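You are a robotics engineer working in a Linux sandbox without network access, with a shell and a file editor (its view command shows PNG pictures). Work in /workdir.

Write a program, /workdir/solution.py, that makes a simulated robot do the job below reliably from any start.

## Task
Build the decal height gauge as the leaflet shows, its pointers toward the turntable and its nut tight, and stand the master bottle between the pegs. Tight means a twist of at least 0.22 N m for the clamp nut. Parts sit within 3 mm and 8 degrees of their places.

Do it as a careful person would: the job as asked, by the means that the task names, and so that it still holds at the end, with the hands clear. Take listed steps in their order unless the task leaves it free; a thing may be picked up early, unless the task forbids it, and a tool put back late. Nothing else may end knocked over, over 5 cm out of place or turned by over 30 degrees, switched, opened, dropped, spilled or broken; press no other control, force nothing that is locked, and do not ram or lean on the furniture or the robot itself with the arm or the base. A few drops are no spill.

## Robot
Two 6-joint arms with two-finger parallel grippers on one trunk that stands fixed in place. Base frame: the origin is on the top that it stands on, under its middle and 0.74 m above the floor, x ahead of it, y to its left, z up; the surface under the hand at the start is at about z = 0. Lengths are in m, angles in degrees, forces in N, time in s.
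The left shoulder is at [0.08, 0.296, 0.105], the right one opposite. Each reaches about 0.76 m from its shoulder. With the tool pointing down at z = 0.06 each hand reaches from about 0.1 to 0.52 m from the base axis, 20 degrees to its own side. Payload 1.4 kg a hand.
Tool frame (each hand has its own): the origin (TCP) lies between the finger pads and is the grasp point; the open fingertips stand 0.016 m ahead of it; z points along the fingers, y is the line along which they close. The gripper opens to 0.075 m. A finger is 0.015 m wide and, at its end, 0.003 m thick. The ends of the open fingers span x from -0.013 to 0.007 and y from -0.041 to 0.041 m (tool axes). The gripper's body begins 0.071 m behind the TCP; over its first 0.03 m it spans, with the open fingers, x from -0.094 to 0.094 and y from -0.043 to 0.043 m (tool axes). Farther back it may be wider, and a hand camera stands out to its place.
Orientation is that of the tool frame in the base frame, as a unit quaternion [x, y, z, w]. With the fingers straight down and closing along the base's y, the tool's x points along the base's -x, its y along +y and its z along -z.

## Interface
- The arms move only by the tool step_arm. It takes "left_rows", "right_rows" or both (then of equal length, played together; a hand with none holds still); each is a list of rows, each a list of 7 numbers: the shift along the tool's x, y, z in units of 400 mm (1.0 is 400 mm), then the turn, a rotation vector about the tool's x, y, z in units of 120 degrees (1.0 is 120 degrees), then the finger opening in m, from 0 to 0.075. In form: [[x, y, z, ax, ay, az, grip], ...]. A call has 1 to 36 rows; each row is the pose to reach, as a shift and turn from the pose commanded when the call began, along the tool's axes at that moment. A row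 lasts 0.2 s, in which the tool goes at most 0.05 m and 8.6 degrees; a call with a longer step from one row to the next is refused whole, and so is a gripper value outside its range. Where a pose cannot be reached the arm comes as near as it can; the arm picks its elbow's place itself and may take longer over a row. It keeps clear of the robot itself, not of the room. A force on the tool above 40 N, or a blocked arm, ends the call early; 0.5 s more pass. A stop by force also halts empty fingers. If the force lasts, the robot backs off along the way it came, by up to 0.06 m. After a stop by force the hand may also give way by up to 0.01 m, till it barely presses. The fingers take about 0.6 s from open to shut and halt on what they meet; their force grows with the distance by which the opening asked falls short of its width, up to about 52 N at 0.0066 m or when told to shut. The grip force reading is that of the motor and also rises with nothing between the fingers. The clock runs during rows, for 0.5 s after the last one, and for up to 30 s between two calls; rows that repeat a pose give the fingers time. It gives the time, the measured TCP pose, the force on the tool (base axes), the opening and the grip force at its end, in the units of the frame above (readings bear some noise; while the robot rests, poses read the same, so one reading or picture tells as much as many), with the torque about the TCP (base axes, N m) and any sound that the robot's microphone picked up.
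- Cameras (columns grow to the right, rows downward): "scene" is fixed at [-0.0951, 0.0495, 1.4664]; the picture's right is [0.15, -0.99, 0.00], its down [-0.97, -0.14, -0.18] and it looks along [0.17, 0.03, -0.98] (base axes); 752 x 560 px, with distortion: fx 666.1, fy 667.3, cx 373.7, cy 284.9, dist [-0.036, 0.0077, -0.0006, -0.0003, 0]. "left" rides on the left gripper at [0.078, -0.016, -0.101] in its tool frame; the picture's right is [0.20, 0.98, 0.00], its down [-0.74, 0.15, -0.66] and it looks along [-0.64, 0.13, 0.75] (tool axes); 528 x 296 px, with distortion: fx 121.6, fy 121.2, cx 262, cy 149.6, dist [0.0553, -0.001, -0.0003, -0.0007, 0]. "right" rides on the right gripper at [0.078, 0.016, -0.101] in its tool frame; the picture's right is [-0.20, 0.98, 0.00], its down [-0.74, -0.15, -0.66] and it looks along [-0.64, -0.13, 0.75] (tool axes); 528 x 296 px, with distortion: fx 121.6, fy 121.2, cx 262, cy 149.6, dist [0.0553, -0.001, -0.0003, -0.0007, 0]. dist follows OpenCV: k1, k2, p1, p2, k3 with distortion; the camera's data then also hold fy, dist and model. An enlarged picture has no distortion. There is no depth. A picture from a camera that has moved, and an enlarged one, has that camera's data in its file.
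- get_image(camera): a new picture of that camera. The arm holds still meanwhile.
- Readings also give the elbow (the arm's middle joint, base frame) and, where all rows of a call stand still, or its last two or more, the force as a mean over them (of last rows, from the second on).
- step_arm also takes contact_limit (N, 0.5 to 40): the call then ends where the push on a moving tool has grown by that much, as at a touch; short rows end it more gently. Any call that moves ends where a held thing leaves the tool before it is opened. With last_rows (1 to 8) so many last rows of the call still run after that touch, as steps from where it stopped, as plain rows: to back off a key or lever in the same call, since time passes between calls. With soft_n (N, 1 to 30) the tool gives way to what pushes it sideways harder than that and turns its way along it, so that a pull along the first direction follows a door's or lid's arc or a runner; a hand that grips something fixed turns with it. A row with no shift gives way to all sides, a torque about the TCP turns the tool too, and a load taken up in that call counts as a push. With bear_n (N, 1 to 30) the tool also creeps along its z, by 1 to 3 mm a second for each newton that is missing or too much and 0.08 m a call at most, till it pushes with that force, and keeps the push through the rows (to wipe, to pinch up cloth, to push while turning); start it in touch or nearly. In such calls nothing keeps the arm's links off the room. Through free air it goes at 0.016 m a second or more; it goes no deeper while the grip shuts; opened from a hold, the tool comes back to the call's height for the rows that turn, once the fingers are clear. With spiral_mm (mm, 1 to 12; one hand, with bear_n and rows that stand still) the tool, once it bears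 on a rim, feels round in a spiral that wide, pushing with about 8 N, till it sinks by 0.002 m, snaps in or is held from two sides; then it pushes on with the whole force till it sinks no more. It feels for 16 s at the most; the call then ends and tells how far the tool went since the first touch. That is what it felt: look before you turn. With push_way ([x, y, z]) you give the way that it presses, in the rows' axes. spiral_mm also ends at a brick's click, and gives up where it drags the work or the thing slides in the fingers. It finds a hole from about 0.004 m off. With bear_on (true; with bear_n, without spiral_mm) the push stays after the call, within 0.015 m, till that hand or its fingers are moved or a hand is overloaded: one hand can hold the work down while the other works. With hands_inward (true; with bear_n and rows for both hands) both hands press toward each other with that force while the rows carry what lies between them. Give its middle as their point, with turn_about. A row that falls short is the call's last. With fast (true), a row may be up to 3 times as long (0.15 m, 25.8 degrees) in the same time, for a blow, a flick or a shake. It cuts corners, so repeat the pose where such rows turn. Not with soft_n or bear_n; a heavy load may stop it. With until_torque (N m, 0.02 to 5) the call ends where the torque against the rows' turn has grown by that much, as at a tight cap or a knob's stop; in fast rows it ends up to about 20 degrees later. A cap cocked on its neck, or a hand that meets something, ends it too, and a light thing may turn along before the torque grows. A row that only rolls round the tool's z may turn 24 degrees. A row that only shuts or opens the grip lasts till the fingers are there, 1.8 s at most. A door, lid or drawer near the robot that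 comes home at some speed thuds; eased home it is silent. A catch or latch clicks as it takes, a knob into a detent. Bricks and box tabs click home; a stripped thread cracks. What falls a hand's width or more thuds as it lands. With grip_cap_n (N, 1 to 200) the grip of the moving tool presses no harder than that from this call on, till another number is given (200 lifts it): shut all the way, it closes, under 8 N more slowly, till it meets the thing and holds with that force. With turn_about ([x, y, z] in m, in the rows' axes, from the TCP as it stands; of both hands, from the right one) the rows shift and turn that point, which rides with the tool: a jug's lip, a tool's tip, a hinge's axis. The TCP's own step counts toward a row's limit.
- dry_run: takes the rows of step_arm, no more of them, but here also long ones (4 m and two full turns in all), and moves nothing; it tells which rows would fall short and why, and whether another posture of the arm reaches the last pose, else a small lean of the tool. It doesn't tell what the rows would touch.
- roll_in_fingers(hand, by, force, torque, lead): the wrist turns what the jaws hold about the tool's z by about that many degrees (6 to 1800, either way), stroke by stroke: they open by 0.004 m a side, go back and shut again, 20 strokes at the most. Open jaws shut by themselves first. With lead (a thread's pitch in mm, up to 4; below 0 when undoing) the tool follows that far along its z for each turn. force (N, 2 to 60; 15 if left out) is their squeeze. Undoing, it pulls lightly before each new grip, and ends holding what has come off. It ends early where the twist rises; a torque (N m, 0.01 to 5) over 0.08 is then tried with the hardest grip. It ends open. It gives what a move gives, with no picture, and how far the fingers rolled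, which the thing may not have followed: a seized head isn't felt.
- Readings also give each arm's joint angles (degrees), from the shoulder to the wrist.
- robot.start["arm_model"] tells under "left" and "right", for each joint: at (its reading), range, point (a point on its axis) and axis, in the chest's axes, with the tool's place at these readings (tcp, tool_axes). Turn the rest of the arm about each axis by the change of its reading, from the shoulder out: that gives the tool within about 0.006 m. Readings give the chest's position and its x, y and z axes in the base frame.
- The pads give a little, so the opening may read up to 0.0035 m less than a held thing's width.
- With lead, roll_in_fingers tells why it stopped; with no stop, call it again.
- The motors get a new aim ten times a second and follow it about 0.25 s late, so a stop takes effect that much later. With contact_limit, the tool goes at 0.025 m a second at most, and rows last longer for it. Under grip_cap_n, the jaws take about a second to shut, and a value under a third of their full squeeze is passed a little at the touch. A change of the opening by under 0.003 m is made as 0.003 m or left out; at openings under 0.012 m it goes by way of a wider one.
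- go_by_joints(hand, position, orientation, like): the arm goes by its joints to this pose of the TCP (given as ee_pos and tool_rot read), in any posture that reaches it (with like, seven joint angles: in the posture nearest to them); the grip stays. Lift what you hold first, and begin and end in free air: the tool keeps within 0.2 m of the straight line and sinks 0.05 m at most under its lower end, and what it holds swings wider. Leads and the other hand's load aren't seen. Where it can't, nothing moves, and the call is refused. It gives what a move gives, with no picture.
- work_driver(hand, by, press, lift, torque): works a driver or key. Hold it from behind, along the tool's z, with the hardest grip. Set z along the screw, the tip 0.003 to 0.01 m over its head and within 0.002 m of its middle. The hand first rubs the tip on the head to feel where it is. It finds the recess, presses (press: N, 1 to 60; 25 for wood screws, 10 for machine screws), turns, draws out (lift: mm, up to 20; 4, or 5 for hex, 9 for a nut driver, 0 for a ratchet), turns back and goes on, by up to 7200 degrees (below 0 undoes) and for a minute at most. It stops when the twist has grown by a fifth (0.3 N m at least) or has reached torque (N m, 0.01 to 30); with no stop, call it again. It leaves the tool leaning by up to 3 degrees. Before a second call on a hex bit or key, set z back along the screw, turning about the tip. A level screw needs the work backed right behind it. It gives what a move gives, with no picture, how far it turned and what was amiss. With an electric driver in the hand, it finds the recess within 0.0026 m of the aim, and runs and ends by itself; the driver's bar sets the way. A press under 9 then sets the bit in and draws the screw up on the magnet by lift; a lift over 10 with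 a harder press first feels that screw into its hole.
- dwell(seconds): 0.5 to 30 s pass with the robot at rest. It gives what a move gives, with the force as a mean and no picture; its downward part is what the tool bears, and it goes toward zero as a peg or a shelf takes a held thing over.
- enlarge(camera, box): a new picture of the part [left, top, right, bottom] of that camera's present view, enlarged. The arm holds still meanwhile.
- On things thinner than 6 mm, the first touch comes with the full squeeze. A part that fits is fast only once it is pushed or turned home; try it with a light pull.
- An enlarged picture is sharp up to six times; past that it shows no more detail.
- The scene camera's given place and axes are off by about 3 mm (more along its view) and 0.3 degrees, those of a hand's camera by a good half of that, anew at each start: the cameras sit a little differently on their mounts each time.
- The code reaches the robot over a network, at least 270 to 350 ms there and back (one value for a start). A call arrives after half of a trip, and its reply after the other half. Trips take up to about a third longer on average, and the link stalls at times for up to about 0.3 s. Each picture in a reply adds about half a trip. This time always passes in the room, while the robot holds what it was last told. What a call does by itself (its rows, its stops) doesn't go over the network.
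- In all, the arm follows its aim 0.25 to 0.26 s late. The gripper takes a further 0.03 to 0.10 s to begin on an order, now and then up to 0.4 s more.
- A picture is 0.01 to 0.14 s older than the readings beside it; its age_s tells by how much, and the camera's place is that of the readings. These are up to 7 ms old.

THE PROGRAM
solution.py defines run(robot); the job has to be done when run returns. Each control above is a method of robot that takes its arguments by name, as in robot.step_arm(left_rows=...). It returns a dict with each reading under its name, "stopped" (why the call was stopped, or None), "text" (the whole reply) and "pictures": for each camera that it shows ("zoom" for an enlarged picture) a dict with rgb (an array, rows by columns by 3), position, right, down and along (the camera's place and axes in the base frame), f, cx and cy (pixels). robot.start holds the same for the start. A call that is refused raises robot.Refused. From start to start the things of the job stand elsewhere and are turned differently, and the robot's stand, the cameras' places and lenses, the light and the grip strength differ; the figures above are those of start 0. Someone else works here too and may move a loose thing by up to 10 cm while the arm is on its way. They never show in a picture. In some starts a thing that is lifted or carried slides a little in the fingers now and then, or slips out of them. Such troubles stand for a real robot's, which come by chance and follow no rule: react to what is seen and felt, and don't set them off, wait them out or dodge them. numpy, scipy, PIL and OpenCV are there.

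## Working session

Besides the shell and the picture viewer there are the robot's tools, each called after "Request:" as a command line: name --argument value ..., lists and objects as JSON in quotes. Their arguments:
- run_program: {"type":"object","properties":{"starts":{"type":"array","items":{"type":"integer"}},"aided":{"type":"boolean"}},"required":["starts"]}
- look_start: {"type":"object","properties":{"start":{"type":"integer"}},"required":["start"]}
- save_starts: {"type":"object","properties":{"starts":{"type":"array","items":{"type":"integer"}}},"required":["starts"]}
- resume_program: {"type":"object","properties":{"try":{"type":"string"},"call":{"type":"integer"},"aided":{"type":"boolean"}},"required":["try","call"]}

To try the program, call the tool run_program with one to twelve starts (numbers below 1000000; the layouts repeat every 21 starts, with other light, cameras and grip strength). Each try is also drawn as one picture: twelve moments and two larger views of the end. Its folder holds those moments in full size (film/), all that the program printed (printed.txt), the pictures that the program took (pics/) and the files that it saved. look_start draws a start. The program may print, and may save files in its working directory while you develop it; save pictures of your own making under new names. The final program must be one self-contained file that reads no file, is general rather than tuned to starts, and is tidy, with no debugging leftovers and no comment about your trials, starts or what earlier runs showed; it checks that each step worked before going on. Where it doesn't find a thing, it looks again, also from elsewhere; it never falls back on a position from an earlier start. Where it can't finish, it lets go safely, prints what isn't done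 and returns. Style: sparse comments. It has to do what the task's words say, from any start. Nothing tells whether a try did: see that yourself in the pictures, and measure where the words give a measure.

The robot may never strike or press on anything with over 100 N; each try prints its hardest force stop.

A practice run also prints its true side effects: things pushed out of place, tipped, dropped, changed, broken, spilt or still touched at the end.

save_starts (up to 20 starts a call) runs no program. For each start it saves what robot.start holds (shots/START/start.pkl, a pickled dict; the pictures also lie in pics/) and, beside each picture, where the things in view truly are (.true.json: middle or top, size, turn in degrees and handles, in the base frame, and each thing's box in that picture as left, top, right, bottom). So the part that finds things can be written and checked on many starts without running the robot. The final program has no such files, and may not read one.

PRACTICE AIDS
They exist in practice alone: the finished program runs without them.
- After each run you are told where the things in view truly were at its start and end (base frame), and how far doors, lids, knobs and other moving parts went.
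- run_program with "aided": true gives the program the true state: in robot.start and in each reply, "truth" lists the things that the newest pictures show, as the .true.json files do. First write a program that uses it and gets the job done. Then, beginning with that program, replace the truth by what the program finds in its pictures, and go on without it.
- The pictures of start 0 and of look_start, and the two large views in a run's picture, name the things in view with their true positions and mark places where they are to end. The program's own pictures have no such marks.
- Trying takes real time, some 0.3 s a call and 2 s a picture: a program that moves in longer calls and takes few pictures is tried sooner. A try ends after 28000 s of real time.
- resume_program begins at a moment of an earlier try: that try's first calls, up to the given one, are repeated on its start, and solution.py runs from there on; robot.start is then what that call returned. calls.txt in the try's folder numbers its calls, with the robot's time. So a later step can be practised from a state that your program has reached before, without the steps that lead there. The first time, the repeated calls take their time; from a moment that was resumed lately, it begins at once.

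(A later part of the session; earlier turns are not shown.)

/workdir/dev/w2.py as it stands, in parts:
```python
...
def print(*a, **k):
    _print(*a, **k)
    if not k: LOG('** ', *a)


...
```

Request:
run_program --starts '[123,1047,1005,1043,1049,1058,1013,1016,1019,1022,1028,1031]' --aided true

```text
start 123: the program ran to its end; ended at 747 s after 211 calls; force stops 0; side effects: none; picture: runs/036_start123/film.png
truly, at the start (base frame, m): bronze bush middle [0.034, -0.076, 0.011], turned 30.0 degrees; thrust bearing middle [0.208, 0.092, 0.006], turned 36.0 degrees; centring peg middle [-0.016, 0.2, 0.017], turned -45.0 degrees; centring peg middle [0.016, 0.168, 0.017], turned -45.0 degrees; centring peg middle [0.048, 0.136, 0.017], turned -45.0 degrees; centring peg middle [0.08, 0.104, 0.017], turned -45.0 degrees; square column middle [0.429, -0.116, 0.103], turned 111.0 degrees; yellow spacer middle [0.225, -0.338, 0.008], turned -159.0 degrees; yellow pointer middle [0.349, -0.304, 0.006], turned -116.0 degrees; green spacer middle [0.55, -0.246, 0.014], turned -19.0 degrees; green pointer middle [0.506, -0.345, 0.006], turned 158.0 degrees; orange spacer middle [0.363, -0.481, 0.023], turned -118.0 degrees; orange pointer middle [0.315, -0.229, 0.006], turned -142.0 degrees; purple spacer middle [0.182, -0.312, 0.01], turned -65.0 degrees; purple pointer middle [0.408, -0.334, 0.006], turned 43.0 degrees; thick washer middle [0.135, -0.433, 0.005], turned 85.0 degrees
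truly, at the end (base frame, m): bronze bush middle [0.159, -0.095, 0.023], turned -105.0 degrees; thrust bearing middle [0.159, -0.095, 0.018], turned 36.0 degrees; turntable cross middle [0.159, -0.095, 0.03], turned -135.0 degrees; centring peg middle [-0.016, 0.2, 0.017], turned -45.0 degrees; centring peg middle [0.016, 0.168, 0.017], turned -45.0 degrees; centring peg middle [0.048, 0.136, 0.017], turned -45.0 degrees; centring peg middle [0.08, 0.104, 0.017], turned -45.0 degrees; square column middle [0.429, -0.116, 0.103], turned 111.0 degrees; yellow spacer middle [0.225, -0.338, 0.008], turned -159.0 degrees; yellow pointer middle [0.349, -0.304, 0.006], turned -116.0 degrees; green spacer middle [0.55, -0.246, 0.014], turned -19.0 degrees; green pointer middle [0.506, -0.345, 0.006], turned 158.0 degrees; orange spacer middle [0.363, -0.481, 0.023], turned -118.0 degrees; orange pointer middle [0.315, -0.229, 0.006], turned -142.0 degrees; purple spacer middle [0.182, -0.312, 0.01], turned -65.0 degrees; purple pointer middle [0.408, -0.334, 0.006], turned 43.0 degrees
the left arm was stopped on its way
the left arm was stopped on its way
the right arm was stopped on its way
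the left arm cannot get out of the way
the left arm cannot get out of the way
the left arm cannot get out of the way
the left arm cannot get out of the way
the left arm cannot get out of the way
the left arm cannot get out of the way
the left arm cannot get out of the way
the left arm cannot get out of the way
the left arm cannot get out of the way
the left arm cannot get out of the way
the left arm cannot get out of the way
the left arm cannot get out of the way
the left arm cannot get out of the way
the left arm cannot get out of the way
the left arm cannot get out of the way
Defeat('the peg 1 could not be fitted')

start 1047: the program ran to its end; ended at 1881 s after 798 calls; force stops 0; side effects: none; picture: runs/036_start1047/film.png
truly, at the start (base frame, m): bronze bush middle [0.034, -0.076, 0.011], turned 30.0 degrees; turntable cross middle [-0.193, 0.019, 0.007], turned 153.0 degrees; centring peg middle [-0.016, 0.2, 0.017], turned -45.0 degrees; centring peg middle [0.016, 0.168, 0.017], turned -45.0 degrees; centring peg middle [0.048, 0.136, 0.017], turned -45.0 degrees; centring peg middle [0.08, 0.104, 0.017], turned -45.0 degrees; square column middle [0.429, -0.116, 0.103], turned 111.0 degrees; yellow spacer middle [0.225, -0.338, 0.008], turned -159.0 degrees; yellow pointer middle [0.349, -0.304, 0.006], turned -116.0 degrees; green spacer middle [0.55, -0.246, 0.014], turned -19.0 degrees; green pointer middle [0.506, -0.345, 0.006], turned 158.0 degrees; orange spacer middle [0.363, -0.481, 0.023], turned -118.0 degrees; orange pointer middle [0.315, -0.229, 0.006], turned -142.0 degrees; purple spacer middle [0.182, -0.312, 0.01], turned -65.0 degrees; purple pointer middle [0.408, -0.334, 0.006], turned 43.0 degrees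; thick washer middle [0.135, -0.433, 0.005], turned 85.0 degrees
truly, at the end (base frame, m): thrust bearing middle [0.159, -0.095, 0.018], turned 35.0 degrees; turntable cross middle [0.158, -0.095, 0.03], turned -133.0 degrees; centring peg middle [0.202, -0.093, 0.039], turned -90.0 degrees; centring peg middle [0.16, -0.138, 0.039], turned 166.0 degrees; centring peg middle [0.116, -0.096, 0.039], turned -43.0 degrees; square column middle [0.235, -0.172, 0.116], turned 137.0 degrees; yellow spacer middle [0.236, -0.171, 0.045], turned -65.0 degrees; yellow pointer middle [0.218, -0.155, 0.059], turned -44.0 degrees; green spacer middle [0.236, -0.172, 0.079], turned 28.0 degrees; green pointer middle [0.218, -0.154, 0.099], turned -45.0 degrees; orange spacer middle [0.236, -0.172, 0.128], turned -42.0 degrees; orange pointer middle [0.218, -0.155, 0.156], turned -44.0 degrees; purple spacer middle [0.236, -0.172, 0.172], turned 22.0 degrees; purple pointer middle [0.219, -0.154, 0.188], turned -47.0 degrees; thick washer middle [0.236, -0.172, 0.198], turned -84.0 degrees; master bottle middle [0.158, -0.095, 0.141], turned 42.0 degrees
the hand met something over the peg 2
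nut tightened; the motors read 0.53 N m
DONE

start 1005: the program ran to its end; ended at 1752 s after 712 calls; force stops 0; side effects: none; picture: runs/036_start1005/film.png
truly, at the start (base frame, m): bronze bush middle [0.034, -0.076, 0.011], turned 30.0 degrees; thrust bearing middle [0.208, 0.092, 0.006], turned 36.0 degrees; turntable cross middle [-0.193, 0.019, 0.007], turned 153.0 degrees; centring peg middle [-0.016, 0.2, 0.017], turned -45.0 degrees; centring peg middle [0.016, 0.168, 0.017], turned -45.0 degrees; centring peg middle [0.048, 0.136, 0.017], turned -45.0 degrees; centring peg middle [0.08, 0.104, 0.017], turned -45.0 degrees; square column middle [0.429, -0.116, 0.103], turned 111.0 degrees; yellow spacer middle [0.225, -0.338, 0.008], turned -159.0 degrees; yellow pointer middle [0.349, -0.304, 0.006], turned -116.0 degrees; green spacer middle [0.55, -0.246, 0.014], turned -19.0 degrees; green pointer middle [0.506, -0.345, 0.006], turned 158.0 degrees; orange spacer middle [0.363, -0.481, 0.023], turned -118.0 degrees; orange pointer middle [0.315, -0.229, 0.006], turned -142.0 degrees; purple spacer middle [0.182, -0.312, 0.01], turned -65.0 degrees; purple pointer middle [0.408, -0.334, 0.006], turned 43.0 degrees
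truly, at the end (base frame, m): turntable cross middle [0.16, -0.094, 0.03], turned -134.0 degrees; centring peg middle [0.117, -0.095, 0.039], turned -104.0 degrees; centring peg middle [0.203, -0.094, 0.039], turned -59.0 degrees; centring peg middle [0.161, -0.137, 0.039], turned -88.0 degrees; square column middle [0.235, -0.172, 0.116], turned 137.0 degrees; yellow pointer middle [0.218, -0.155, 0.059], turned -43.0 degrees; green spacer middle [0.235, -0.171, 0.079], turned 32.0 degrees; green pointer middle [0.218, -0.155, 0.099], turned -43.0 degrees; orange spacer middle [0.236, -0.172, 0.128], turned -41.0 degrees; orange pointer middle [0.218, -0.155, 0.156], turned -44.0 degrees; purple spacer middle [0.235, -0.172, 0.172], turned 25.0 degrees; purple pointer middle [0.219, -0.154, 0.188], turned -47.0 degrees; thick washer middle [0.236, -0.171, 0.198], turned -82.0 degrees; master bottle middle [0.16, -0.094, 0.141], turned 42.0 degrees; clamp nut middle [0.235, -0.172, 0.213], turned -46.0 degrees; gauge leaflet middle [0.517, 0.011, 0.133], turned -47.0 degrees
nut tightened; the motors read 0.57 N m
DONE

start 1043: the program ran to its end; ended at 1565 s after 633 calls; force stops 0; side effects: none; picture: runs/036_start1043/film.png
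truly, at the start (base frame, m): bronze bush middle [0.227, 0.466, 0.011], turned -110.0 degrees; thrust bearing middle [0.502, 0.628, 0.006], turned 105.0 degrees; turntable cross middle [0.201, 0.621, 0.007], turned -113.0 degrees; centring peg middle [0.38, 0.603, 0.017], turned -90.0 degrees; centring peg middle [0.38, 0.558, 0.017], turned -90.0 degrees; centring peg middle [0.38, 0.513, 0.017], turned -90.0 degrees; centring peg middle [0.438, 0.366, 0.014], turned -133.0 degrees; square column middle [0.211, 0.124, 0.103], turned -132.0 degrees; yellow spacer middle [0.089, 0.104, 0.008], turned -30.0 degrees; yellow pointer middle [0.342, -0.012, 0.006], turned -161.0 degrees; green spacer middle [0.243, 0.407, 0.014], turned -31.0 degrees; green pointer middle [0.416, -0.144, 0.006], turned 151.0 degrees; orange spacer middle [0.207, -0.147, 0.023], turned 94.0 degrees; orange pointer middle [0.299, 0.069, 0.006], turned -173.0 degrees; purple spacer middle [0.13, 0.217, 0.01], turned 155.0 degrees; purple pointer middle [0.213, -0.012, 0.006], turned -8.0 degrees
truly, at the end (base frame, m): bronze bush middle [0.295, 0.27, 0.023], turned -156.0 degrees; thrust bearing middle [0.296, 0.27, 0.018], turned 75.0 degrees; turntable cross middle [0.295, 0.27, 0.03], turned 180.0 degrees; centring peg middle [0.325, 0.24, 0.039], turned -135.0 degrees; centring peg middle [0.265, 0.24, 0.039], turned -150.0 degrees; centring peg middle [0.265, 0.301, 0.039], turned -121.0 degrees; centring peg middle [0.326, 0.301, 0.039], turned -147.0 degrees; square column middle [0.295, 0.162, 0.116], turned -87.0 degrees; yellow pointer middle [0.294, 0.187, 0.059], turned -88.0 degrees; green spacer middle [0.295, 0.163, 0.079], turned -132.0 degrees; green pointer middle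 [0.294, 0.186, 0.099], turned -88.0 degrees; orange spacer middle [0.296, 0.162, 0.128], turned 141.0 degrees; orange pointer middle [0.295, 0.186, 0.156], turned -89.0 degrees; purple spacer middle [0.296, 0.162, 0.172], turned 65.0 degrees; purple pointer middle [0.296, 0.187, 0.188], turned -92.0 degrees; thick washer middle [0.295, 0.162, 0.198], turned 65.0 degrees
nut tightened; the motors read 0.56 N m
DONE

start 1049: the program ran to its end; ended at 1048 s after 819 calls; force stops 0; side effects: none; picture: runs/036_start1049/film.png
truly, at the start (base frame, m): bronze bush middle [0.246, 0.267, 0.011], turned -3.0 degrees; thrust bearing middle [0.685, 0.197, 0.006], turned 98.0 degrees; turntable cross middle [0.548, 0.446, 0.007], turned -57.0 degrees; centring peg middle [0.701, 0.478, 0.014], turned -11.0 degrees; centring peg middle [0.663, 0.338, 0.017], turned -135.0 degrees; centring peg middle [0.631, 0.306, 0.017], turned -135.0 degrees; centring peg middle [0.531, 0.213, 0.007], turned 114.0 degrees; square column middle [0.504, 0.206, 0.103], turned -138.0 degrees; yellow spacer middle [0.243, -0.206, 0.008], turned -94.0 degrees; yellow pointer middle [0.145, 0.034, 0.006], turned 142.0 degrees; green spacer middle [-0.016, -0.084, 0.014], turned -48.0 degrees; green pointer middle [0.165, -0.169, 0.006], turned 115.0 degrees; orange spacer middle [0.176, 0.118, 0.023], turned 41.0 degrees; orange pointer middle [0.243, 0.035, 0.006], turned 112.0 degrees; purple spacer middle [0.011, 0.149, 0.01], turned 45.0 degrees; purple pointer middle [0.197, -0.102, 0.006], turned 117.0 degrees
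truly, at the end (base frame, m): bronze bush middle [0.399, 0.195, 0.023], turned -37.0 degrees; thrust bearing middle [0.4, 0.194, 0.018], turned 113.0 degrees; turntable cross middle [0.399, 0.195, 0.03], turned -137.0 degrees; centring peg middle [0.398, 0.152, 0.039], turned -57.0 degrees; centring peg middle [0.356, 0.196, 0.039], turned -151.0 degrees; centring peg middle [0.401, 0.238, 0.039], turned -151.0 degrees; square column middle [0.504, 0.206, 0.103], turned -138.0 degrees; yellow spacer middle [0.243, -0.206, 0.008], turned -94.0 degrees; yellow pointer middle [0.145, 0.034, 0.006], turned 142.0 degrees; green spacer middle [-0.016, -0.084, 0.014], turned -48.0 degrees; green pointer middle [0.165, -0.169, 0.006], turned 115.0 degrees; orange spacer middle [0.176, 0.118, 0.023], turned 41.0 degrees; orange pointer middle [0.243, 0.035, 0.006], turned 112.0 degrees; purple spacer middle [0.011, 0.149, 0.01], turned 45.0 degrees; purple pointer middle [0.197, -0.102, 0.006], turned 117.0 degrees; thick washer middle [0.33, -0.137, 0.005], turned 78.0 degrees
no hand can take the peg 4 to its seat
no hand can take the peg 4 to its seat
no hand can take the peg 4 to its seat
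no hand can take the peg 4 to its seat
no hand can take the peg 4 to its seat
no hand can take the peg 4 to its seat
no hand can take the peg 4 to its seat
no hand can take the peg 4 to its seat
no hand can take the peg 4 to its seat
no hand can take the peg 4 to its seat
no hand can take the peg 4 to its seat
no hand can take the peg 4 to its seat
no hand can take the peg 4 to its seat
no hand can take the peg 4 to its seat
no hand can take the peg 4 to its seat
no hand can take the peg 4 to its seat
Defeat('the peg 4 could not be fitted')

start 1058: the program ran to its end; ended at 1546 s after 1001 calls; force stops 0; side effects: none; picture: runs/036_start1058/film.png
truly, at the start (base frame, m): bronze bush middle [0.332, 0.432, 0.011], turned 38.0 degrees; thrust bearing middle [0.114, 0.502, 0.006], turned 56.0 degrees; turntable cross middle [0.179, 0.673, 0.007], turned 72.0 degrees; centring peg middle [0.28, 0.603, 0.017], turned -90.0 degrees; centring peg middle [0.28, 0.558, 0.017], turned -90.0 degrees; centring peg middle [0.28, 0.513, 0.017], turned -90.0 degrees; centring peg middle [0.28, 0.468, 0.017], turned -90.0 degrees; square column middle [-0.096, 0.178, 0.01], turned -86.0 degrees; yellow spacer middle [0.318, 0.162, 0.008], turned 125.0 degrees; yellow pointer middle [0.181, -0.013, 0.006], turned -172.0 degrees; green spacer middle [0.345, 0.231, 0.014], turned 128.0 degrees; green pointer middle [0.347, -0.151, 0.006], turned -152.0 degrees; orange spacer middle [0.378, 0.048, 0.023], turned 113.0 degrees; orange pointer middle [0.132, 0.063, 0.006], turned 167.0 degrees; purple spacer middle [0.216, 0.053, 0.01], turned -178.0 degrees; purple pointer middle [0.167, -0.088, 0.006], turned 166.0 degrees
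truly, at the end (base frame, m): bronze bush middle [0.195, 0.27, 0.023], turned -107.0 degrees; turntable cross middle [0.195, 0.27, 0.03], turned 180.0 degrees; centring peg middle [0.28, 0.603, 0.017], turned -90.0 degrees; centring peg middle [0.361, 0.01, 0.014], turned 180.0 degrees; centring peg middle [0.28, 0.513, 0.017], turned -90.0 degrees; centring peg middle [0.28, 0.468, 0.017], turned -90.0 degrees; square column middle [-0.096, 0.178, 0.01], turned -86.0 degrees; yellow spacer middle [0.318, 0.162, 0.008], turned 125.0 degrees; yellow pointer middle [0.181, -0.013, 0.006], turned -172.0 degrees; green spacer middle [0.345, 0.231, 0.014], turned 128.0 degrees; green pointer middle [0.347, -0.151, 0.006], turned -152.0 degrees; orange spacer middle [0.378, 0.048, 0.023], turned 113.0 degrees; orange pointer middle [0.132, 0.063, 0.006], turned 167.0 degrees; purple spacer middle [0.216, 0.053, 0.01], turned -178.0 degrees; purple pointer middle [0.167, -0.088, 0.006], turned 166.0 degrees; thick washer middle [0.373, -0.032, 0.005], turned -151.0 degrees
the left arm was stopped on its way
no hand can take the peg 1 to its seat
no hand can take the peg 1 to its seat
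no hand can take the peg 1 to its seat
no hand can take the peg 1 to its seat
no hand can take the peg 1 to its seat
no hand can take the peg 1 to its seat
no hand can take the peg 1 to its seat
no hand can take the peg 1 to its seat
no hand can take the peg 1 to its seat
no hand can take the peg 1 to its seat
no hand can take the peg 1 to its seat
no hand can take the peg 1 to its seat
no hand can take the peg 1 to its seat
no hand can take the peg 1 to its seat
no hand can take the peg 1 to its seat
Defeat('the peg 1 could not be fitted')

start 1013: the program ran to its end; ended at 657 s after 187 calls; force stops 0; side effects: none; picture: runs/036_start1013/film.png
truly, at the start (base frame, m): bronze bush middle [0.316, -0.159, 0.011], turned 151.0 degrees; thrust bearing middle [0.0, -0.138, 0.006], turned -12.0 degrees; turntable cross middle [0.126, -0.13, 0.007], turned -123.0 degrees; centring peg middle [-0.003, 0.08, 0.017], turned 0.0 degrees; centring peg middle [0.042, 0.08, 0.017], turned 0.0 degrees; centring peg middle [0.087, 0.08, 0.017], turned 0.0 degrees; centring peg middle [0.177, -0.007, 0.014], turned 147.0 degrees; square column middle [0.542, -0.159, 0.103], turned -89.0 degrees; yellow spacer middle [0.422, 0.125, 0.008], turned 145.0 degrees; yellow pointer middle [0.608, 0.036, 0.006], turned -91.0 degrees; green spacer middle [0.381, -0.211, 0.014], turned 9.0 degrees; green pointer middle [0.72, 0.128, 0.006], turned -95.0 degrees; orange spacer middle [0.65, 0.196, 0.023], turned 58.0 degrees; orange pointer middle [0.525, -0.078, 0.006], turned -82.0 degrees; purple spacer middle [0.592, -0.207, 0.01], turned 126.0 degrees; purple pointer middle [0.694, -0.079, 0.006], turned -69.0 degrees
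truly, at the end (base frame, m): bronze bush middle [0.33, -0.005, 0.023], turned 168.0 degrees; thrust bearing middle [0.33, -0.005, 0.018], turned 18.0 degrees; turntable cross middle [0.33, -0.005, 0.03], turned 0.0 degrees; centring peg middle [-0.003, 0.08, 0.017], turned 0.0 degrees; centring peg middle [0.042, 0.08, 0.017], turned 0.0 degrees; centring peg middle [0.087, 0.08, 0.017], turned 0.0 degrees; centring peg middle [0.177, -0.007, 0.014], turned 147.0 degrees; square column middle [0.542, -0.159, 0.103], turned -89.0 degrees; yellow spacer middle [0.422, 0.125, 0.008], turned 145.0 degrees; yellow pointer middle [0.608, 0.036, 0.006], turned -91.0 degrees; green spacer middle [0.381, -0.211, 0.014], turned 9.0 degrees; green pointer middle [0.72, 0.128, 0.006], turned -95.0 degrees; orange spacer middle [0.65, 0.196, 0.023], turned 58.0 degrees; orange pointer middle [0.525, -0.078, 0.006], turned -82.0 degrees; purple spacer middle [0.592, -0.207, 0.01], turned 126.0 degrees; purple pointer middle [0.694, -0.079, 0.006], turned -69.0 degrees
the left arm was stopped on its way
no free way for the left arm
no free way for the left arm
no free way for the left arm
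no free way for the left arm
no free way for the left arm
no free way for the left arm
the left arm cannot get out of the way
the left arm cannot get out of the way
the left arm cannot get out of the way
the left arm cannot get out of the way
the left arm cannot get out of the way
the left arm cannot get out of the way
the left arm cannot get out of the way
the left arm cannot get out of the way
the left arm cannot get out of the way
Defeat('the peg 1 could not be fitted')

start 1016: the simulator could not run this start; take another

start 1019: the program ran to its end; ended at 1616 s after 670 calls; force stops 0; side effects: none; picture: runs/036_start1019/film.png
truly, at the start (base frame, m): bronze bush middle [0.043, -0.06, 0.011], turned 3.0 degrees; thrust bearing middle [0.297, 0.197, 0.006], turned 4.0 degrees; turntable cross middle [0.152, -0.125, 0.007], turned -175.0 degrees; centring peg middle [0.38, 0.203, 0.017], turned -90.0 degrees; centring peg middle [0.38, 0.158, 0.017], turned -90.0 degrees; centring peg middle [0.38, 0.113, 0.017], turned -90.0 degrees; centring peg middle [0.38, 0.068, 0.017], turned -90.0 degrees; square column middle [0.12, -0.375, 0.103], turned 174.0 degrees; yellow spacer middle [0.12, -0.567, 0.008], turned -24.0 degrees; yellow pointer middle [0.249, -0.413, 0.006], turned -164.0 degrees; green spacer middle [0.227, -0.65, 0.014], turned -105.0 degrees; green pointer middle [0.244, -0.566, 0.006], turned -168.0 degrees; orange spacer middle [0.311, -0.298, 0.023], turned -162.0 degrees; orange pointer middle [0.325, -0.345, 0.006], turned -180.0 degrees; purple spacer middle [0.437, -0.592, 0.01], turned -3.0 degrees; purple pointer middle [0.35, -0.497, 0.006], turned -167.0 degrees
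truly, at the end (base frame, m): thrust bearing middle [0.295, -0.131, 0.018], turned -26.0 degrees; turntable cross middle [0.295, -0.131, 0.03], turned 90.0 degrees; centring peg middle [0.325, -0.101, 0.039], turned -135.0 degrees; centring peg middle [0.265, -0.162, 0.039], turned -120.0 degrees; centring peg middle [0.326, -0.161, 0.039], turned -105.0 degrees; centring peg middle [0.265, -0.101, 0.039], turned -120.0 degrees; square column middle [0.295, -0.238, 0.116], turned -87.0 degrees; yellow pointer middle [0.295, -0.214, 0.059], turned -89.0 degrees; green pointer middle [0.294, -0.214, 0.099], turned -88.0 degrees; orange spacer middle [0.295, -0.238, 0.128], turned -159.0 degrees; orange pointer middle [0.295, -0.213, 0.156], turned -89.0 degrees; purple spacer middle [0.294, -0.238, 0.172], turned 42.0 degrees; purple pointer middle [0.296, -0.213, 0.188], turned -92.0 degrees; thick washer middle [0.296, -0.238, 0.198], turned -177.0 degrees; master bottle middle [0.296, -0.131, 0.141], turned -30.0 degrees; clamp nut middle [0.295, -0.238, 0.213], turned -141.0 degrees
no free way for the left arm
no free way for the left arm
no free way for the left arm
the purple pointer did not come up
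nut tightened; the motors read 0.55 N m
DONE

start 1022: the program ran to its end; ended at 1527 s after 636 calls; force stops 0; side effects: none; picture: runs/036_start1022/film.png
truly, at the start (base frame, m): bronze bush middle [0.227, 0.466, 0.011], turned -110.0 degrees; thrust bearing middle [0.502, 0.628, 0.006], turned 105.0 degrees; turntable cross middle [0.201, 0.621, 0.007], turned -113.0 degrees; centring peg middle [0.38, 0.603, 0.017], turned -90.0 degrees; centring peg middle [0.38, 0.558, 0.017], turned -90.0 degrees; centring peg middle [0.38, 0.513, 0.017], turned -90.0 degrees; centring peg middle [0.438, 0.366, 0.014], turned -133.0 degrees; square column middle [0.211, 0.124, 0.103], turned -132.0 degrees; yellow spacer middle [0.089, 0.104, 0.008], turned -30.0 degrees; yellow pointer middle [0.342, -0.012, 0.006], turned -161.0 degrees; green spacer middle [0.243, 0.407, 0.014], turned -31.0 degrees; green pointer middle [0.416, -0.144, 0.006], turned 151.0 degrees; orange spacer middle [0.207, -0.147, 0.023], turned 94.0 degrees; orange pointer middle [0.299, 0.069, 0.006], turned -173.0 degrees; purple spacer middle [0.13, 0.217, 0.01], turned 155.0 degrees; purple pointer middle [0.213, -0.012, 0.006], turned -8.0 degrees
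truly, at the end (base frame, m): bronze bush middle [0.295, 0.27, 0.023], turned -158.0 degrees; thrust bearing middle [0.295, 0.27, 0.018], turned 75.0 degrees; turntable cross middle [0.296, 0.271, 0.03], turned 179.0 degrees; centring peg middle [0.265, 0.241, 0.039], turned -151.0 degrees; centring peg middle [0.326, 0.24, 0.039], turned -135.0 degrees; centring peg middle [0.326, 0.301, 0.039], turned -121.0 degrees; square column middle [0.295, 0.162, 0.116], turned -88.0 degrees; yellow pointer middle [0.294, 0.186, 0.059], turned -88.0 degrees; green spacer middle [0.296, 0.162, 0.079], turned -136.0 degrees; green pointer middle [0.293, 0.186, 0.099], turned -86.0 degrees; orange spacer middle [0.296, 0.162, 0.128], turned 140.0 degrees; orange pointer middle [0.295, 0.186, 0.156], turned -89.0 degrees; purple spacer middle [0.295, 0.162, 0.172], turned 65.0 degrees; purple pointer middle [0.296, 0.186, 0.188], turned -92.0 degrees; thick washer middle [0.296, 0.162, 0.198], turned 67.0 degrees; master bottle middle [0.297, 0.27, 0.141], turned -115.0 degrees
nut tightened; the motors read 0.56 N m
DONE

start 1028: the program ran to its end; ended at 966 s after 789 calls; force stops 0; side effects: none; picture: runs/036_start1028/film.png
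truly, at the start (base frame, m): bronze bush middle [0.246, 0.267, 0.011], turned -3.0 degrees; thrust bearing middle [0.685, 0.197, 0.006], turned 98.0 degrees; turntable cross middle [0.548, 0.446, 0.007], turned -57.0 degrees; centring peg middle [0.701, 0.478, 0.014], turned -11.0 degrees; centring peg middle [0.663, 0.338, 0.017], turned -135.0 degrees; centring peg middle [0.631, 0.306, 0.017], turned -135.0 degrees; centring peg middle [0.531, 0.213, 0.007], turned 114.0 degrees; square column middle [0.504, 0.206, 0.103], turned -138.0 degrees; yellow spacer middle [0.243, -0.206, 0.008], turned -94.0 degrees; yellow pointer middle [0.145, 0.034, 0.006], turned 142.0 degrees; green spacer middle [-0.016, -0.084, 0.014], turned -48.0 degrees; green pointer middle [0.165, -0.169, 0.006], turned 115.0 degrees; orange spacer middle [0.176, 0.118, 0.023], turned 41.0 degrees; orange pointer middle [0.243, 0.035, 0.006], turned 112.0 degrees; purple spacer middle [0.011, 0.149, 0.01], turned 45.0 degrees; purple pointer middle [0.197, -0.102, 0.006], turned 117.0 degrees
truly, at the end (base frame, m): bronze bush middle [0.399, 0.194, 0.023], turned -37.0 degrees; thrust bearing middle [0.4, 0.194, 0.018], turned 114.0 degrees; turntable cross middle [0.399, 0.194, 0.03], turned -137.0 degrees; centring peg middle [0.357, 0.195, 0.039], turned -44.0 degrees; centring peg middle [0.401, 0.236, 0.039], turned -151.0 degrees; centring peg middle [0.398, 0.151, 0.039], turned -152.0 degrees; centring peg middle [0.531, 0.213, 0.007], turned 114.0 degrees; square column middle [0.504, 0.206, 0.103], turned -138.0 degrees; yellow spacer middle [0.243, -0.206, 0.008], turned -94.0 degrees; yellow pointer middle [0.145, 0.034, 0.006], turned 142.0 degrees; green spacer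 middle [-0.016, -0.084, 0.014], turned -48.0 degrees; green pointer middle [0.165, -0.169, 0.006], turned 115.0 degrees; orange spacer middle [0.176, 0.118, 0.023], turned 41.0 degrees; orange pointer middle [0.243, 0.035, 0.006], turned 112.0 degrees; purple spacer middle [0.011, 0.149, 0.01], turned 45.0 degrees; purple pointer middle [0.197, -0.102, 0.006], turned 117.0 degrees
no hand can take the peg 4 to its seat
no hand can take the peg 4 to its seat
no hand can take the peg 4 to its seat
no hand can take the peg 4 to its seat
no hand can take the peg 4 to its seat
no hand can take the peg 4 to its seat
no hand can take the peg 4 to its seat
no hand can take the peg 4 to its seat
no hand can take the peg 4 to its seat
no hand can take the peg 4 to its seat
no hand can take the peg 4 to its seat
no hand can take the peg 4 to its seat
no hand can take the peg 4 to its seat
no hand can take the peg 4 to its seat
no hand can take the peg 4 to its seat
no hand can take the peg 4 to its seat
Defeat('the peg 4 could not be fitted')

start 1031: the program ran to its end; ended at 1637 s after 678 calls; force stops 0; side effects: none; picture: runs/036_start1031/film.png
truly, at the start (base frame, m): bronze bush middle [0.516, 0.138, 0.011], turned 173.0 degrees; thrust bearing middle [0.482, 0.391, 0.006], turned -72.0 degrees; turntable cross middle [0.769, 0.151, 0.007], turned 67.0 degrees; centring peg middle [0.695, 0.369, 0.017], turned -135.0 degrees; centring peg middle [0.663, 0.338, 0.017], turned -135.0 degrees; centring peg middle [0.631, 0.306, 0.017], turned -135.0 degrees; centring peg middle [0.599, 0.274, 0.017], turned -135.0 degrees; square column middle [0.28, -0.181, 0.103], turned -100.0 degrees; yellow spacer middle [0.264, 0.087, 0.008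], turned -137.0 degrees; yellow pointer middle [0.193, 0.011, 0.006], turned 123.0 degrees; green spacer middle [0.215, -0.194, 0.014], turned 134.0 degrees; green pointer middle [0.076, -0.13, 0.006], turned 139.0 degrees; orange spacer middle [0.075, 0.059, 0.023], turned 147.0 degrees; orange pointer middle [0.263, 0.018, 0.006], turned 133.0 degrees; purple spacer middle [0.462, 0.015, 0.01], turned 120.0 degrees; purple pointer middle [0.126, -0.044, 0.006], turned 169.0 degrees
truly, at the end (base frame, m): bronze bush middle [0.4, 0.194, 0.023], turned -170.0 degrees; thrust bearing middle [0.4, 0.195, 0.018], turned -103.0 degrees; turntable cross middle [0.4, 0.194, 0.03], turned 43.0 degrees; centring peg middle [0.399, 0.151, 0.039], turned -167.0 degrees; centring peg middle [0.357, 0.195, 0.039], turned -153.0 degrees; centring peg middle [0.402, 0.236, 0.039], turned -151.0 degrees; centring peg middle [0.443, 0.192, 0.039], turned -152.0 degrees; square column middle [0.323, 0.118, 0.116], turned -42.0 degrees; yellow pointer middle [0.34, 0.136, 0.059], turned -133.0 degrees; green spacer middle [0.323, 0.118, 0.079], turned -177.0 degrees; green pointer middle [0.34, 0.136, 0.099], turned -133.0 degrees; orange spacer middle [0.323, 0.117, 0.128], turned -105.0 degrees; orange pointer middle [0.34, 0.136, 0.156], turned -133.0 degrees; purple spacer middle [0.324, 0.118, 0.172], turned 119.0 degrees; purple pointer middle [0.341, 0.135, 0.188], turned -137.0 degrees; thick washer middle [0.324, 0.118, 0.198], turned 174.0 degrees
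nut tightened; the motors read 0.55 N m
DONE
```

```bash
cd /workdir; cat dev/lg.sh; grep -n "!!\|\*\*\|==\| pick\|travel" runs/036_start123/log.txt | cut -c1-260 | head -70
```

```text
#!/bin/bash
# lg.sh run from to
awk -v a=${2:-0} -v b=${3:-99999} '$1+0>=a && $1+0<=b' runs/$1*/log.txt | sed -E 's/ +/ /g; s/ [0-9.]+s$//; s/ fing \[.*\]//; s/ droop \[[^]]*\]//; s/\[ /[/g; s/ \]/]/g; s/^ ?([0-9]+) [0-9.]+ /\1 /' | cut -c1-${4:-170}
24:  23   35.9   travel left [-83.9  19.6 -19.   61.4  33.7  39.8] 0.1s
27:  33   47.8   travel left [-17.6 -22.2  22.5  75.1   2.2  -2.9] 0.1s
28:  34   52.2   travel right [ -8.6 -13.4  19.5  68.3  25.5  72.7] 0.0s
30:  44   62.8   travel right [-58.4  26.3 -13.6  56.4   0.1   4.9] 0.0s
31:  45   67.0   travel left [-51.6 -12.3  19.9  51.2 -24.9 -99.6] 0.0s
33:  55   78.2   travel left [-12.4 -21.5 -23.5  64.7   2.7  -4.1] 0.0s
34:  56   84.5   travel right [  7.2   3.4  21.   54.2  26.6 -82.3] 0.0s
37:  66   97.4   travel right [-71.1  30.7 -45.5  36.6  -0.4   4.8] 0.1s
38:  66   97.4 == bush
43:  69   97.4  pick bush left grip 0 tilt 0 slant 0 cost 2.8 short 0 
44:  70  106.6   !! step_arm None ["left hand out of reach, approached as far as the arm can: row 25 (row 25: the arm would meet the robot's body; short by 0.004 m and 1.0 degrees)"]
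45:  70  106.6 **  the left arm was stopped on its way
50:  73  106.6  pick bush left grip 0 tilt 12 slant 0 cost 4.2 short 0 
51:  74  115.0   !! step_arm None ["left hand out of reach, approached as far as the arm can: row 23 (row 23: the arm would meet the robot's body; short by 0.009 m and 3.0 degrees)"]
52:  74  115.0 **  the left arm was stopped on its way
57:  77  115.0  pick bush left grip 0 tilt 0 slant 0 cost 6.4 short 0 
58:  79  127.1   travel left [-87.7  29.3  -4.2  67.9   1.1 -61.3] 0.2s
68:  90  161.3   travel left [-81.1  30.9 -14.5  75.6   2.1  80.2] 0.2s
76:  99  179.0 == bearing
81: 103  190.4   travel left [-12.5 -24.7 -11.3  52.5   1.9  -3.8] 0.1s
82: 103  190.4  pick bearing right grip 0 tilt 10 slant 0 cost 0.1 short 0 
83: 106  201.8   travel right [ 71.3  34.2 -12.   52.7  -0.8   2.5] 0.3s
94: 117  233.5   travel right [ 70.4 -11.1  34.4  50.8  -0.3   1.7] 0.1s
102: 126  251.7 == cross
107: 131  264.4   travel right [-74.2  22.8 -36.8  21.5   0.1   5.2] 0.2s
108: 131  264.4  pick cross left grip 0 tilt 10 slant 0 cost 0.9 short 0 
109: 133  281.6   travel left [-132.    22.6    4.5   55.3    5.1  -18.1] 3.8s
119: 144  322.0   travel left [-74.3  30.7 -14.6  66.7   7.5 -33.2] 1.2s
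129: 157  353.7 == peg 1
134: 161  361.9   travel left [-17.4 -26.7  21.4  49.3   3.   -4.7] 0.1s
135: 161  361.9  pick peg 1 right grip 0 tilt 28 slant 0 cost 0.8 short 0 
136: 163  372.6   !! step_arm None ['right hand out of reach, approached as far as the arm can: row 14 (row 14: the arm would meet the other arm; short by 0.028 m and 4.0 degrees)']
137: 163  372.6 **  the right arm was stopped on its way
142: 166  372.6 **  the left arm cannot get out of the way
147: 169  372.6 **  the left arm cannot get out of the way
152: 172  372.6 **  the left arm cannot get out of the way
157: 175  372.6 **  the left arm cannot get out of the way
162: 178  372.6 **  the left arm cannot get out of the way
167: 181  372.6 **  the left arm cannot get out of the way
172: 184  372.6 **  the left arm cannot get out of the way
177: 187  372.6 **  the left arm cannot get out of the way
182: 190  372.6 **  the left arm cannot get out of the way
187: 193  372.6 **  the left arm cannot get out of the way
192: 196  372.6 **  the left arm cannot get out of the way
197: 199  372.6 **  the left arm cannot get out of the way
202: 202  372.6 **  the left arm cannot get out of the way
207: 205  372.6 **  the left arm cannot get out of the way
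212: 208  372.6 **  the left arm cannot get out of the way
227: 208  372.6 **  Defeat('the peg 1 could not be fitted')
228: 211  746.6   travel right [-82.    3.8   1.7  63.3  -0.4   6.1] 0.1s
```

```bash
cd /workdir; grep -n "!!\|\*\*\|==\| pick\|travel" runs/036_start1013/log.txt | cut -c1-260 | tail -42; echo; grep -n "!!\|\*\*\|==\| pick\|found" runs/036_start1058/log.txt | cut -c1-200 | head -70
```

```text
34:  55   72.3   travel left [  0.5  22.6 -34.8  42.3  -0.3  -4.7] 0.0s
35:  56   77.7   travel right [ 52.8  -8.4  17.   55.6 -10.5 -66.1] 0.0s
37:  66   88.0   travel right [ -3.1 -16.7  27.3  75.    0.2   0.8] 0.0s
38:  66   88.0 == bush
43:  69   88.0  pick bush right grip 0 tilt 10 slant 0 cost 0.0 short 0 
44:  70   93.2   travel right [27.5  7.1 22.9 51.2  1.4 -1.4] 0.0s
53:  79  116.0   travel right [ 46.4  29.3 -12.5  63.9   1.9   2.7] 0.0s
61:  88  133.2 == bearing
66:  92  142.0   travel right [-4.3 13.1 -8.6 23.7  0.7  1.4] 0.1s
67:  92  142.0  pick bearing left grip 0 tilt 10 slant 0 cost 0.2 short 0 
68:  94  156.2   travel left [-96.8  39.4 -21.7  64.3   2.8 -26.9] 0.8s
78: 104  187.6   travel left [-47.4  31.3 -15.1  65.    0.1  -8.1] 0.2s
88: 115  209.5 == cross
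93: 118  209.5  pick cross left grip 0 tilt 10 slant 0 cost 0.6 short 0 
94: 119  217.7   travel left [-81.1  37.6 -19.1  65.   -6.8  35.3] 0.1s
103: 128  243.6   travel left [-46.5  32.  -15.3  68.3   6.5 -50.6] 0.1s
111: 137  260.4 == peg 1
116: 140  260.4  pick peg 1 left grip 0 tilt 32 slant 0 cost 4.4 short 0 
117: 142  281.5   !! step_arm stopped in row 32 (left hand): the arm was blocked (forearm on something outside); the commanded pose is now the measured one []
118: 142  281.5 **  the left arm was stopped on its way
123: 145  281.5  pick peg 1 left grip 0 tilt 43 slant 0 cost 6.3 short 0 
124: 145  281.5 **  no free way for the left arm
129: 148  281.5  pick peg 1 left grip 0 tilt 32 slant 0 cost 8.0 short 0 
130: 148  281.5 **  no free way for the left arm
135: 151  281.5  pick peg 1 left grip 0 tilt 12 slant 0 cost 9.5 short 0 
136: 151  281.5 **  no free way for the left arm
141: 154  281.5  pick peg 1 left grip 0 tilt 54 slant 0 cost 9.6 short 0 
142: 154  281.5 **  no free way for the left arm
147: 157  281.5  pick peg 1 left grip 0 tilt 43 slant 0 cost 10.3 short 0 
148: 157  281.5 **  no free way for the left arm
153: 160  281.5  pick peg 1 left grip 0 tilt 42 slant 0 cost 10.8 short 0 
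154: 160  281.5 **  no free way for the left arm
159: 163  281.5 **  the left arm cannot get out of the way
164: 166  281.5 **  the left arm cannot get out of the way
169: 169  281.5 **  the left arm cannot get out of the way
174: 172  281.5 **  the left arm cannot get out of the way
179: 175  281.5 **  the left arm cannot get out of the way
184: 178  281.5 **  the left arm cannot get out of the way
189: 181  281.5 **  the left arm cannot get out of the way
194: 184  281.5 **  the left arm cannot get out of the way
199: 187  281.5 **  the left arm cannot get out of the way
214: 187  281.5 **  Defeat('the peg 1 could not be fitted')

2:   9    0.0     found plate [190.1 224.2   0. ] up 1.0 score 0.74
3:   9    0.0     found leaflet [421.6 100.   -0. ] up 1.0 score 0.67
4:   9    0.0     found rack [275.1 529.8  -0. ] up 1.0 score 0.83
5:   9    0.0     found holder [315.7  73.8  -0. ] up 1.0 score 0.86
6:   9    0.0     found yellow pointer [151.7 -22.2   0. ] up 1.0 score 0.77
7:   9    0.0     found green pointer [ 320.9 -168.9    0. ] up 1.0 score 0.73
8:   9    0.0     found orange pointer [102.7  62.9   0. ] up 1.0 score 0.82
9:   9    0.0     found purple pointer [137.8 -87.7   0. ] up 1.0 score 0.72
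10:   9    0.0     found yellow spacer [312.9 157.6  -0. ] up 1.0 score 0.87
11:   9    0.0     found green spacer [340.4 227.3   0. ] up 1.0 score 0.84
12:   9    0.0     found orange spacer [373.8  43.8  -0. ] up 1.0 score 0.91
13:   9    0.0     found purple spacer [210.7  47.9   0. ] up 1.0 score 0.88
14:   9    0.0     found bush [327.3 428.5   0. ] up 1.0 score 0.81
15:   9    0.0     found cross [173.5 670.1  -0. ] up 1.0 score 0.72
16:   9    0.0     found nut [301.6 -21.4  -0. ] up 1.0 score 0.66
17:   9    0.0     found bearing [109.  498.1  -0. ] up 1.0 score 0.80
18:   9    0.0     found washer [368.5 -36.6  -0. ] up 1.0 score 0.81
19:   9    0.0     found peg 1 [275.1 554.    3. ] up 1.0 score 0.88
20:   9    0.0     found peg 2 [275.1 509.    3. ] up 1.0 score 0.87
21:   9    0.0     found peg 3 [275.1 599.2   3. ] up 1.0 score 0.86
22:   9    0.0     found peg 4 [275.2 463.9   3. ] up 1.0 score 0.84
29:  43   53.8     found bottle [355.  313.8  -0. ] up 1.0 score 0.64
40:  77  110.4     found column [ -0.  182.   16.1] up -0.1 score 0.89
41:  77  110.4 == bush
47:  81  127.9  pick bush left grip 0 tilt 12 slant 0 cost 0.5 short 0 
57:  91  158.4   !! step_arm stopped in row 6 (left hand): the held thing left the tool; the commanded pose is now the measured one []
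58:  91  158.4 **  the left arm was stopped on its way
61:  94  159.9     found bush [370.3 492.1  -0. ] up 1.0 score 0.62
66:  97  159.9  pick bush left grip 0 tilt 10 slant 0 cost 1.4 short 0 
72: 103  167.6     found bush [377.4 501.1   9.9] up 0.0 score 0.78
77: 106  167.6  pick bush left grip 0 tilt 47 slant 0 cost 2.3 short 0 
97: 129  240.2 == bearing
102: 132  240.2  pick bearing left grip 0 tilt 12 slant 0 cost 0.6 short 0 
119: 151  291.2 == cross
124: 154  291.2  pick cross left grip 0 tilt 12 slant 0 cost 5.3 short 0 
145: 178  366.7 == peg 1
150: 181  366.7 **  no hand can take the peg 1 to its seat
165: 243  433.0 **  no hand can take the peg 1 to its seat
180: 304  516.3 **  no hand can take the peg 1 to its seat
195: 365  594.2 **  no hand can take the peg 1 to its seat
210: 426  670.0 **  no hand can take the peg 1 to its seat
225: 487  748.8 **  no hand can take the peg 1 to its seat
235: 519  805.5 **  no hand can take the peg 1 to its seat
250: 580  883.8 **  no hand can take the peg 1 to its seat
260: 612  939.9 **  no hand can take the peg 1 to its seat
275: 673 1028.6 **  no hand can take the peg 1 to its seat
290: 734 1111.8 **  no hand can take the peg 1 to its seat
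305: 795 1190.1 **  no hand can take the peg 1 to its seat
325: 885 1297.2 **  no hand can take the peg 1 to its seat
336: 918 1377.1  pick peg 1 left grip 0 tilt 10 slant 0 cost 3.6 short 0 relay
356: 938 1423.1 **  no hand can take the peg 1 to its seat
371: 999 1489.1 **  no hand can take the peg 1 to its seat
386: 999 1489.1 **  Defeat('the peg 1 could not be fitted')
```

```bash
cd /workdir; ls runs/036_start1013/ runs/036_start1028; python - <<'E'
from PIL import Image
import glob
a=[Image.open(sorted(glob.glob(f'runs/036_start{s}/film/*'))[-1]) for s in (1013,1028,1058,123)]
print([sorted(glob.glob(f'runs/036_start{s}/film/*'))[-3:] for s in (1013,)], [i.size for i in a])
E
```

```text
runs/036_start1013/:
calls.txt
ck_0066_bush.pkl
ck_0088_bearing.pkl
ck_0115_cross.pkl
ck_0137_peg_1.pkl
ck_0187_end.pkl
film
film.png
log.txt
moves.pkl
ov
pics
printed.txt
solution.py
views.pkl

runs/036_start1028:
calls.txt
ck_0153_bush.pkl
ck_0176_bearing.pkl
ck_0206_cross.pkl
ck_0232_peg_1.pkl
ck_0255_peg_2.pkl
ck_0281_peg_3.pkl
ck_0305_peg_4.pkl
ck_0787_end.pkl
film
film.png
log.txt
moves.pkl
ov
pics
printed.txt
solution.py
views.pkl
[['runs/036_start1013/film/09_436s.png', 'runs/036_start1013/film/10_530s.png', 'runs/036_start1013/film/11_657s.png']] [(640, 400), (640, 400), (640, 400), (640, 400)]
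```

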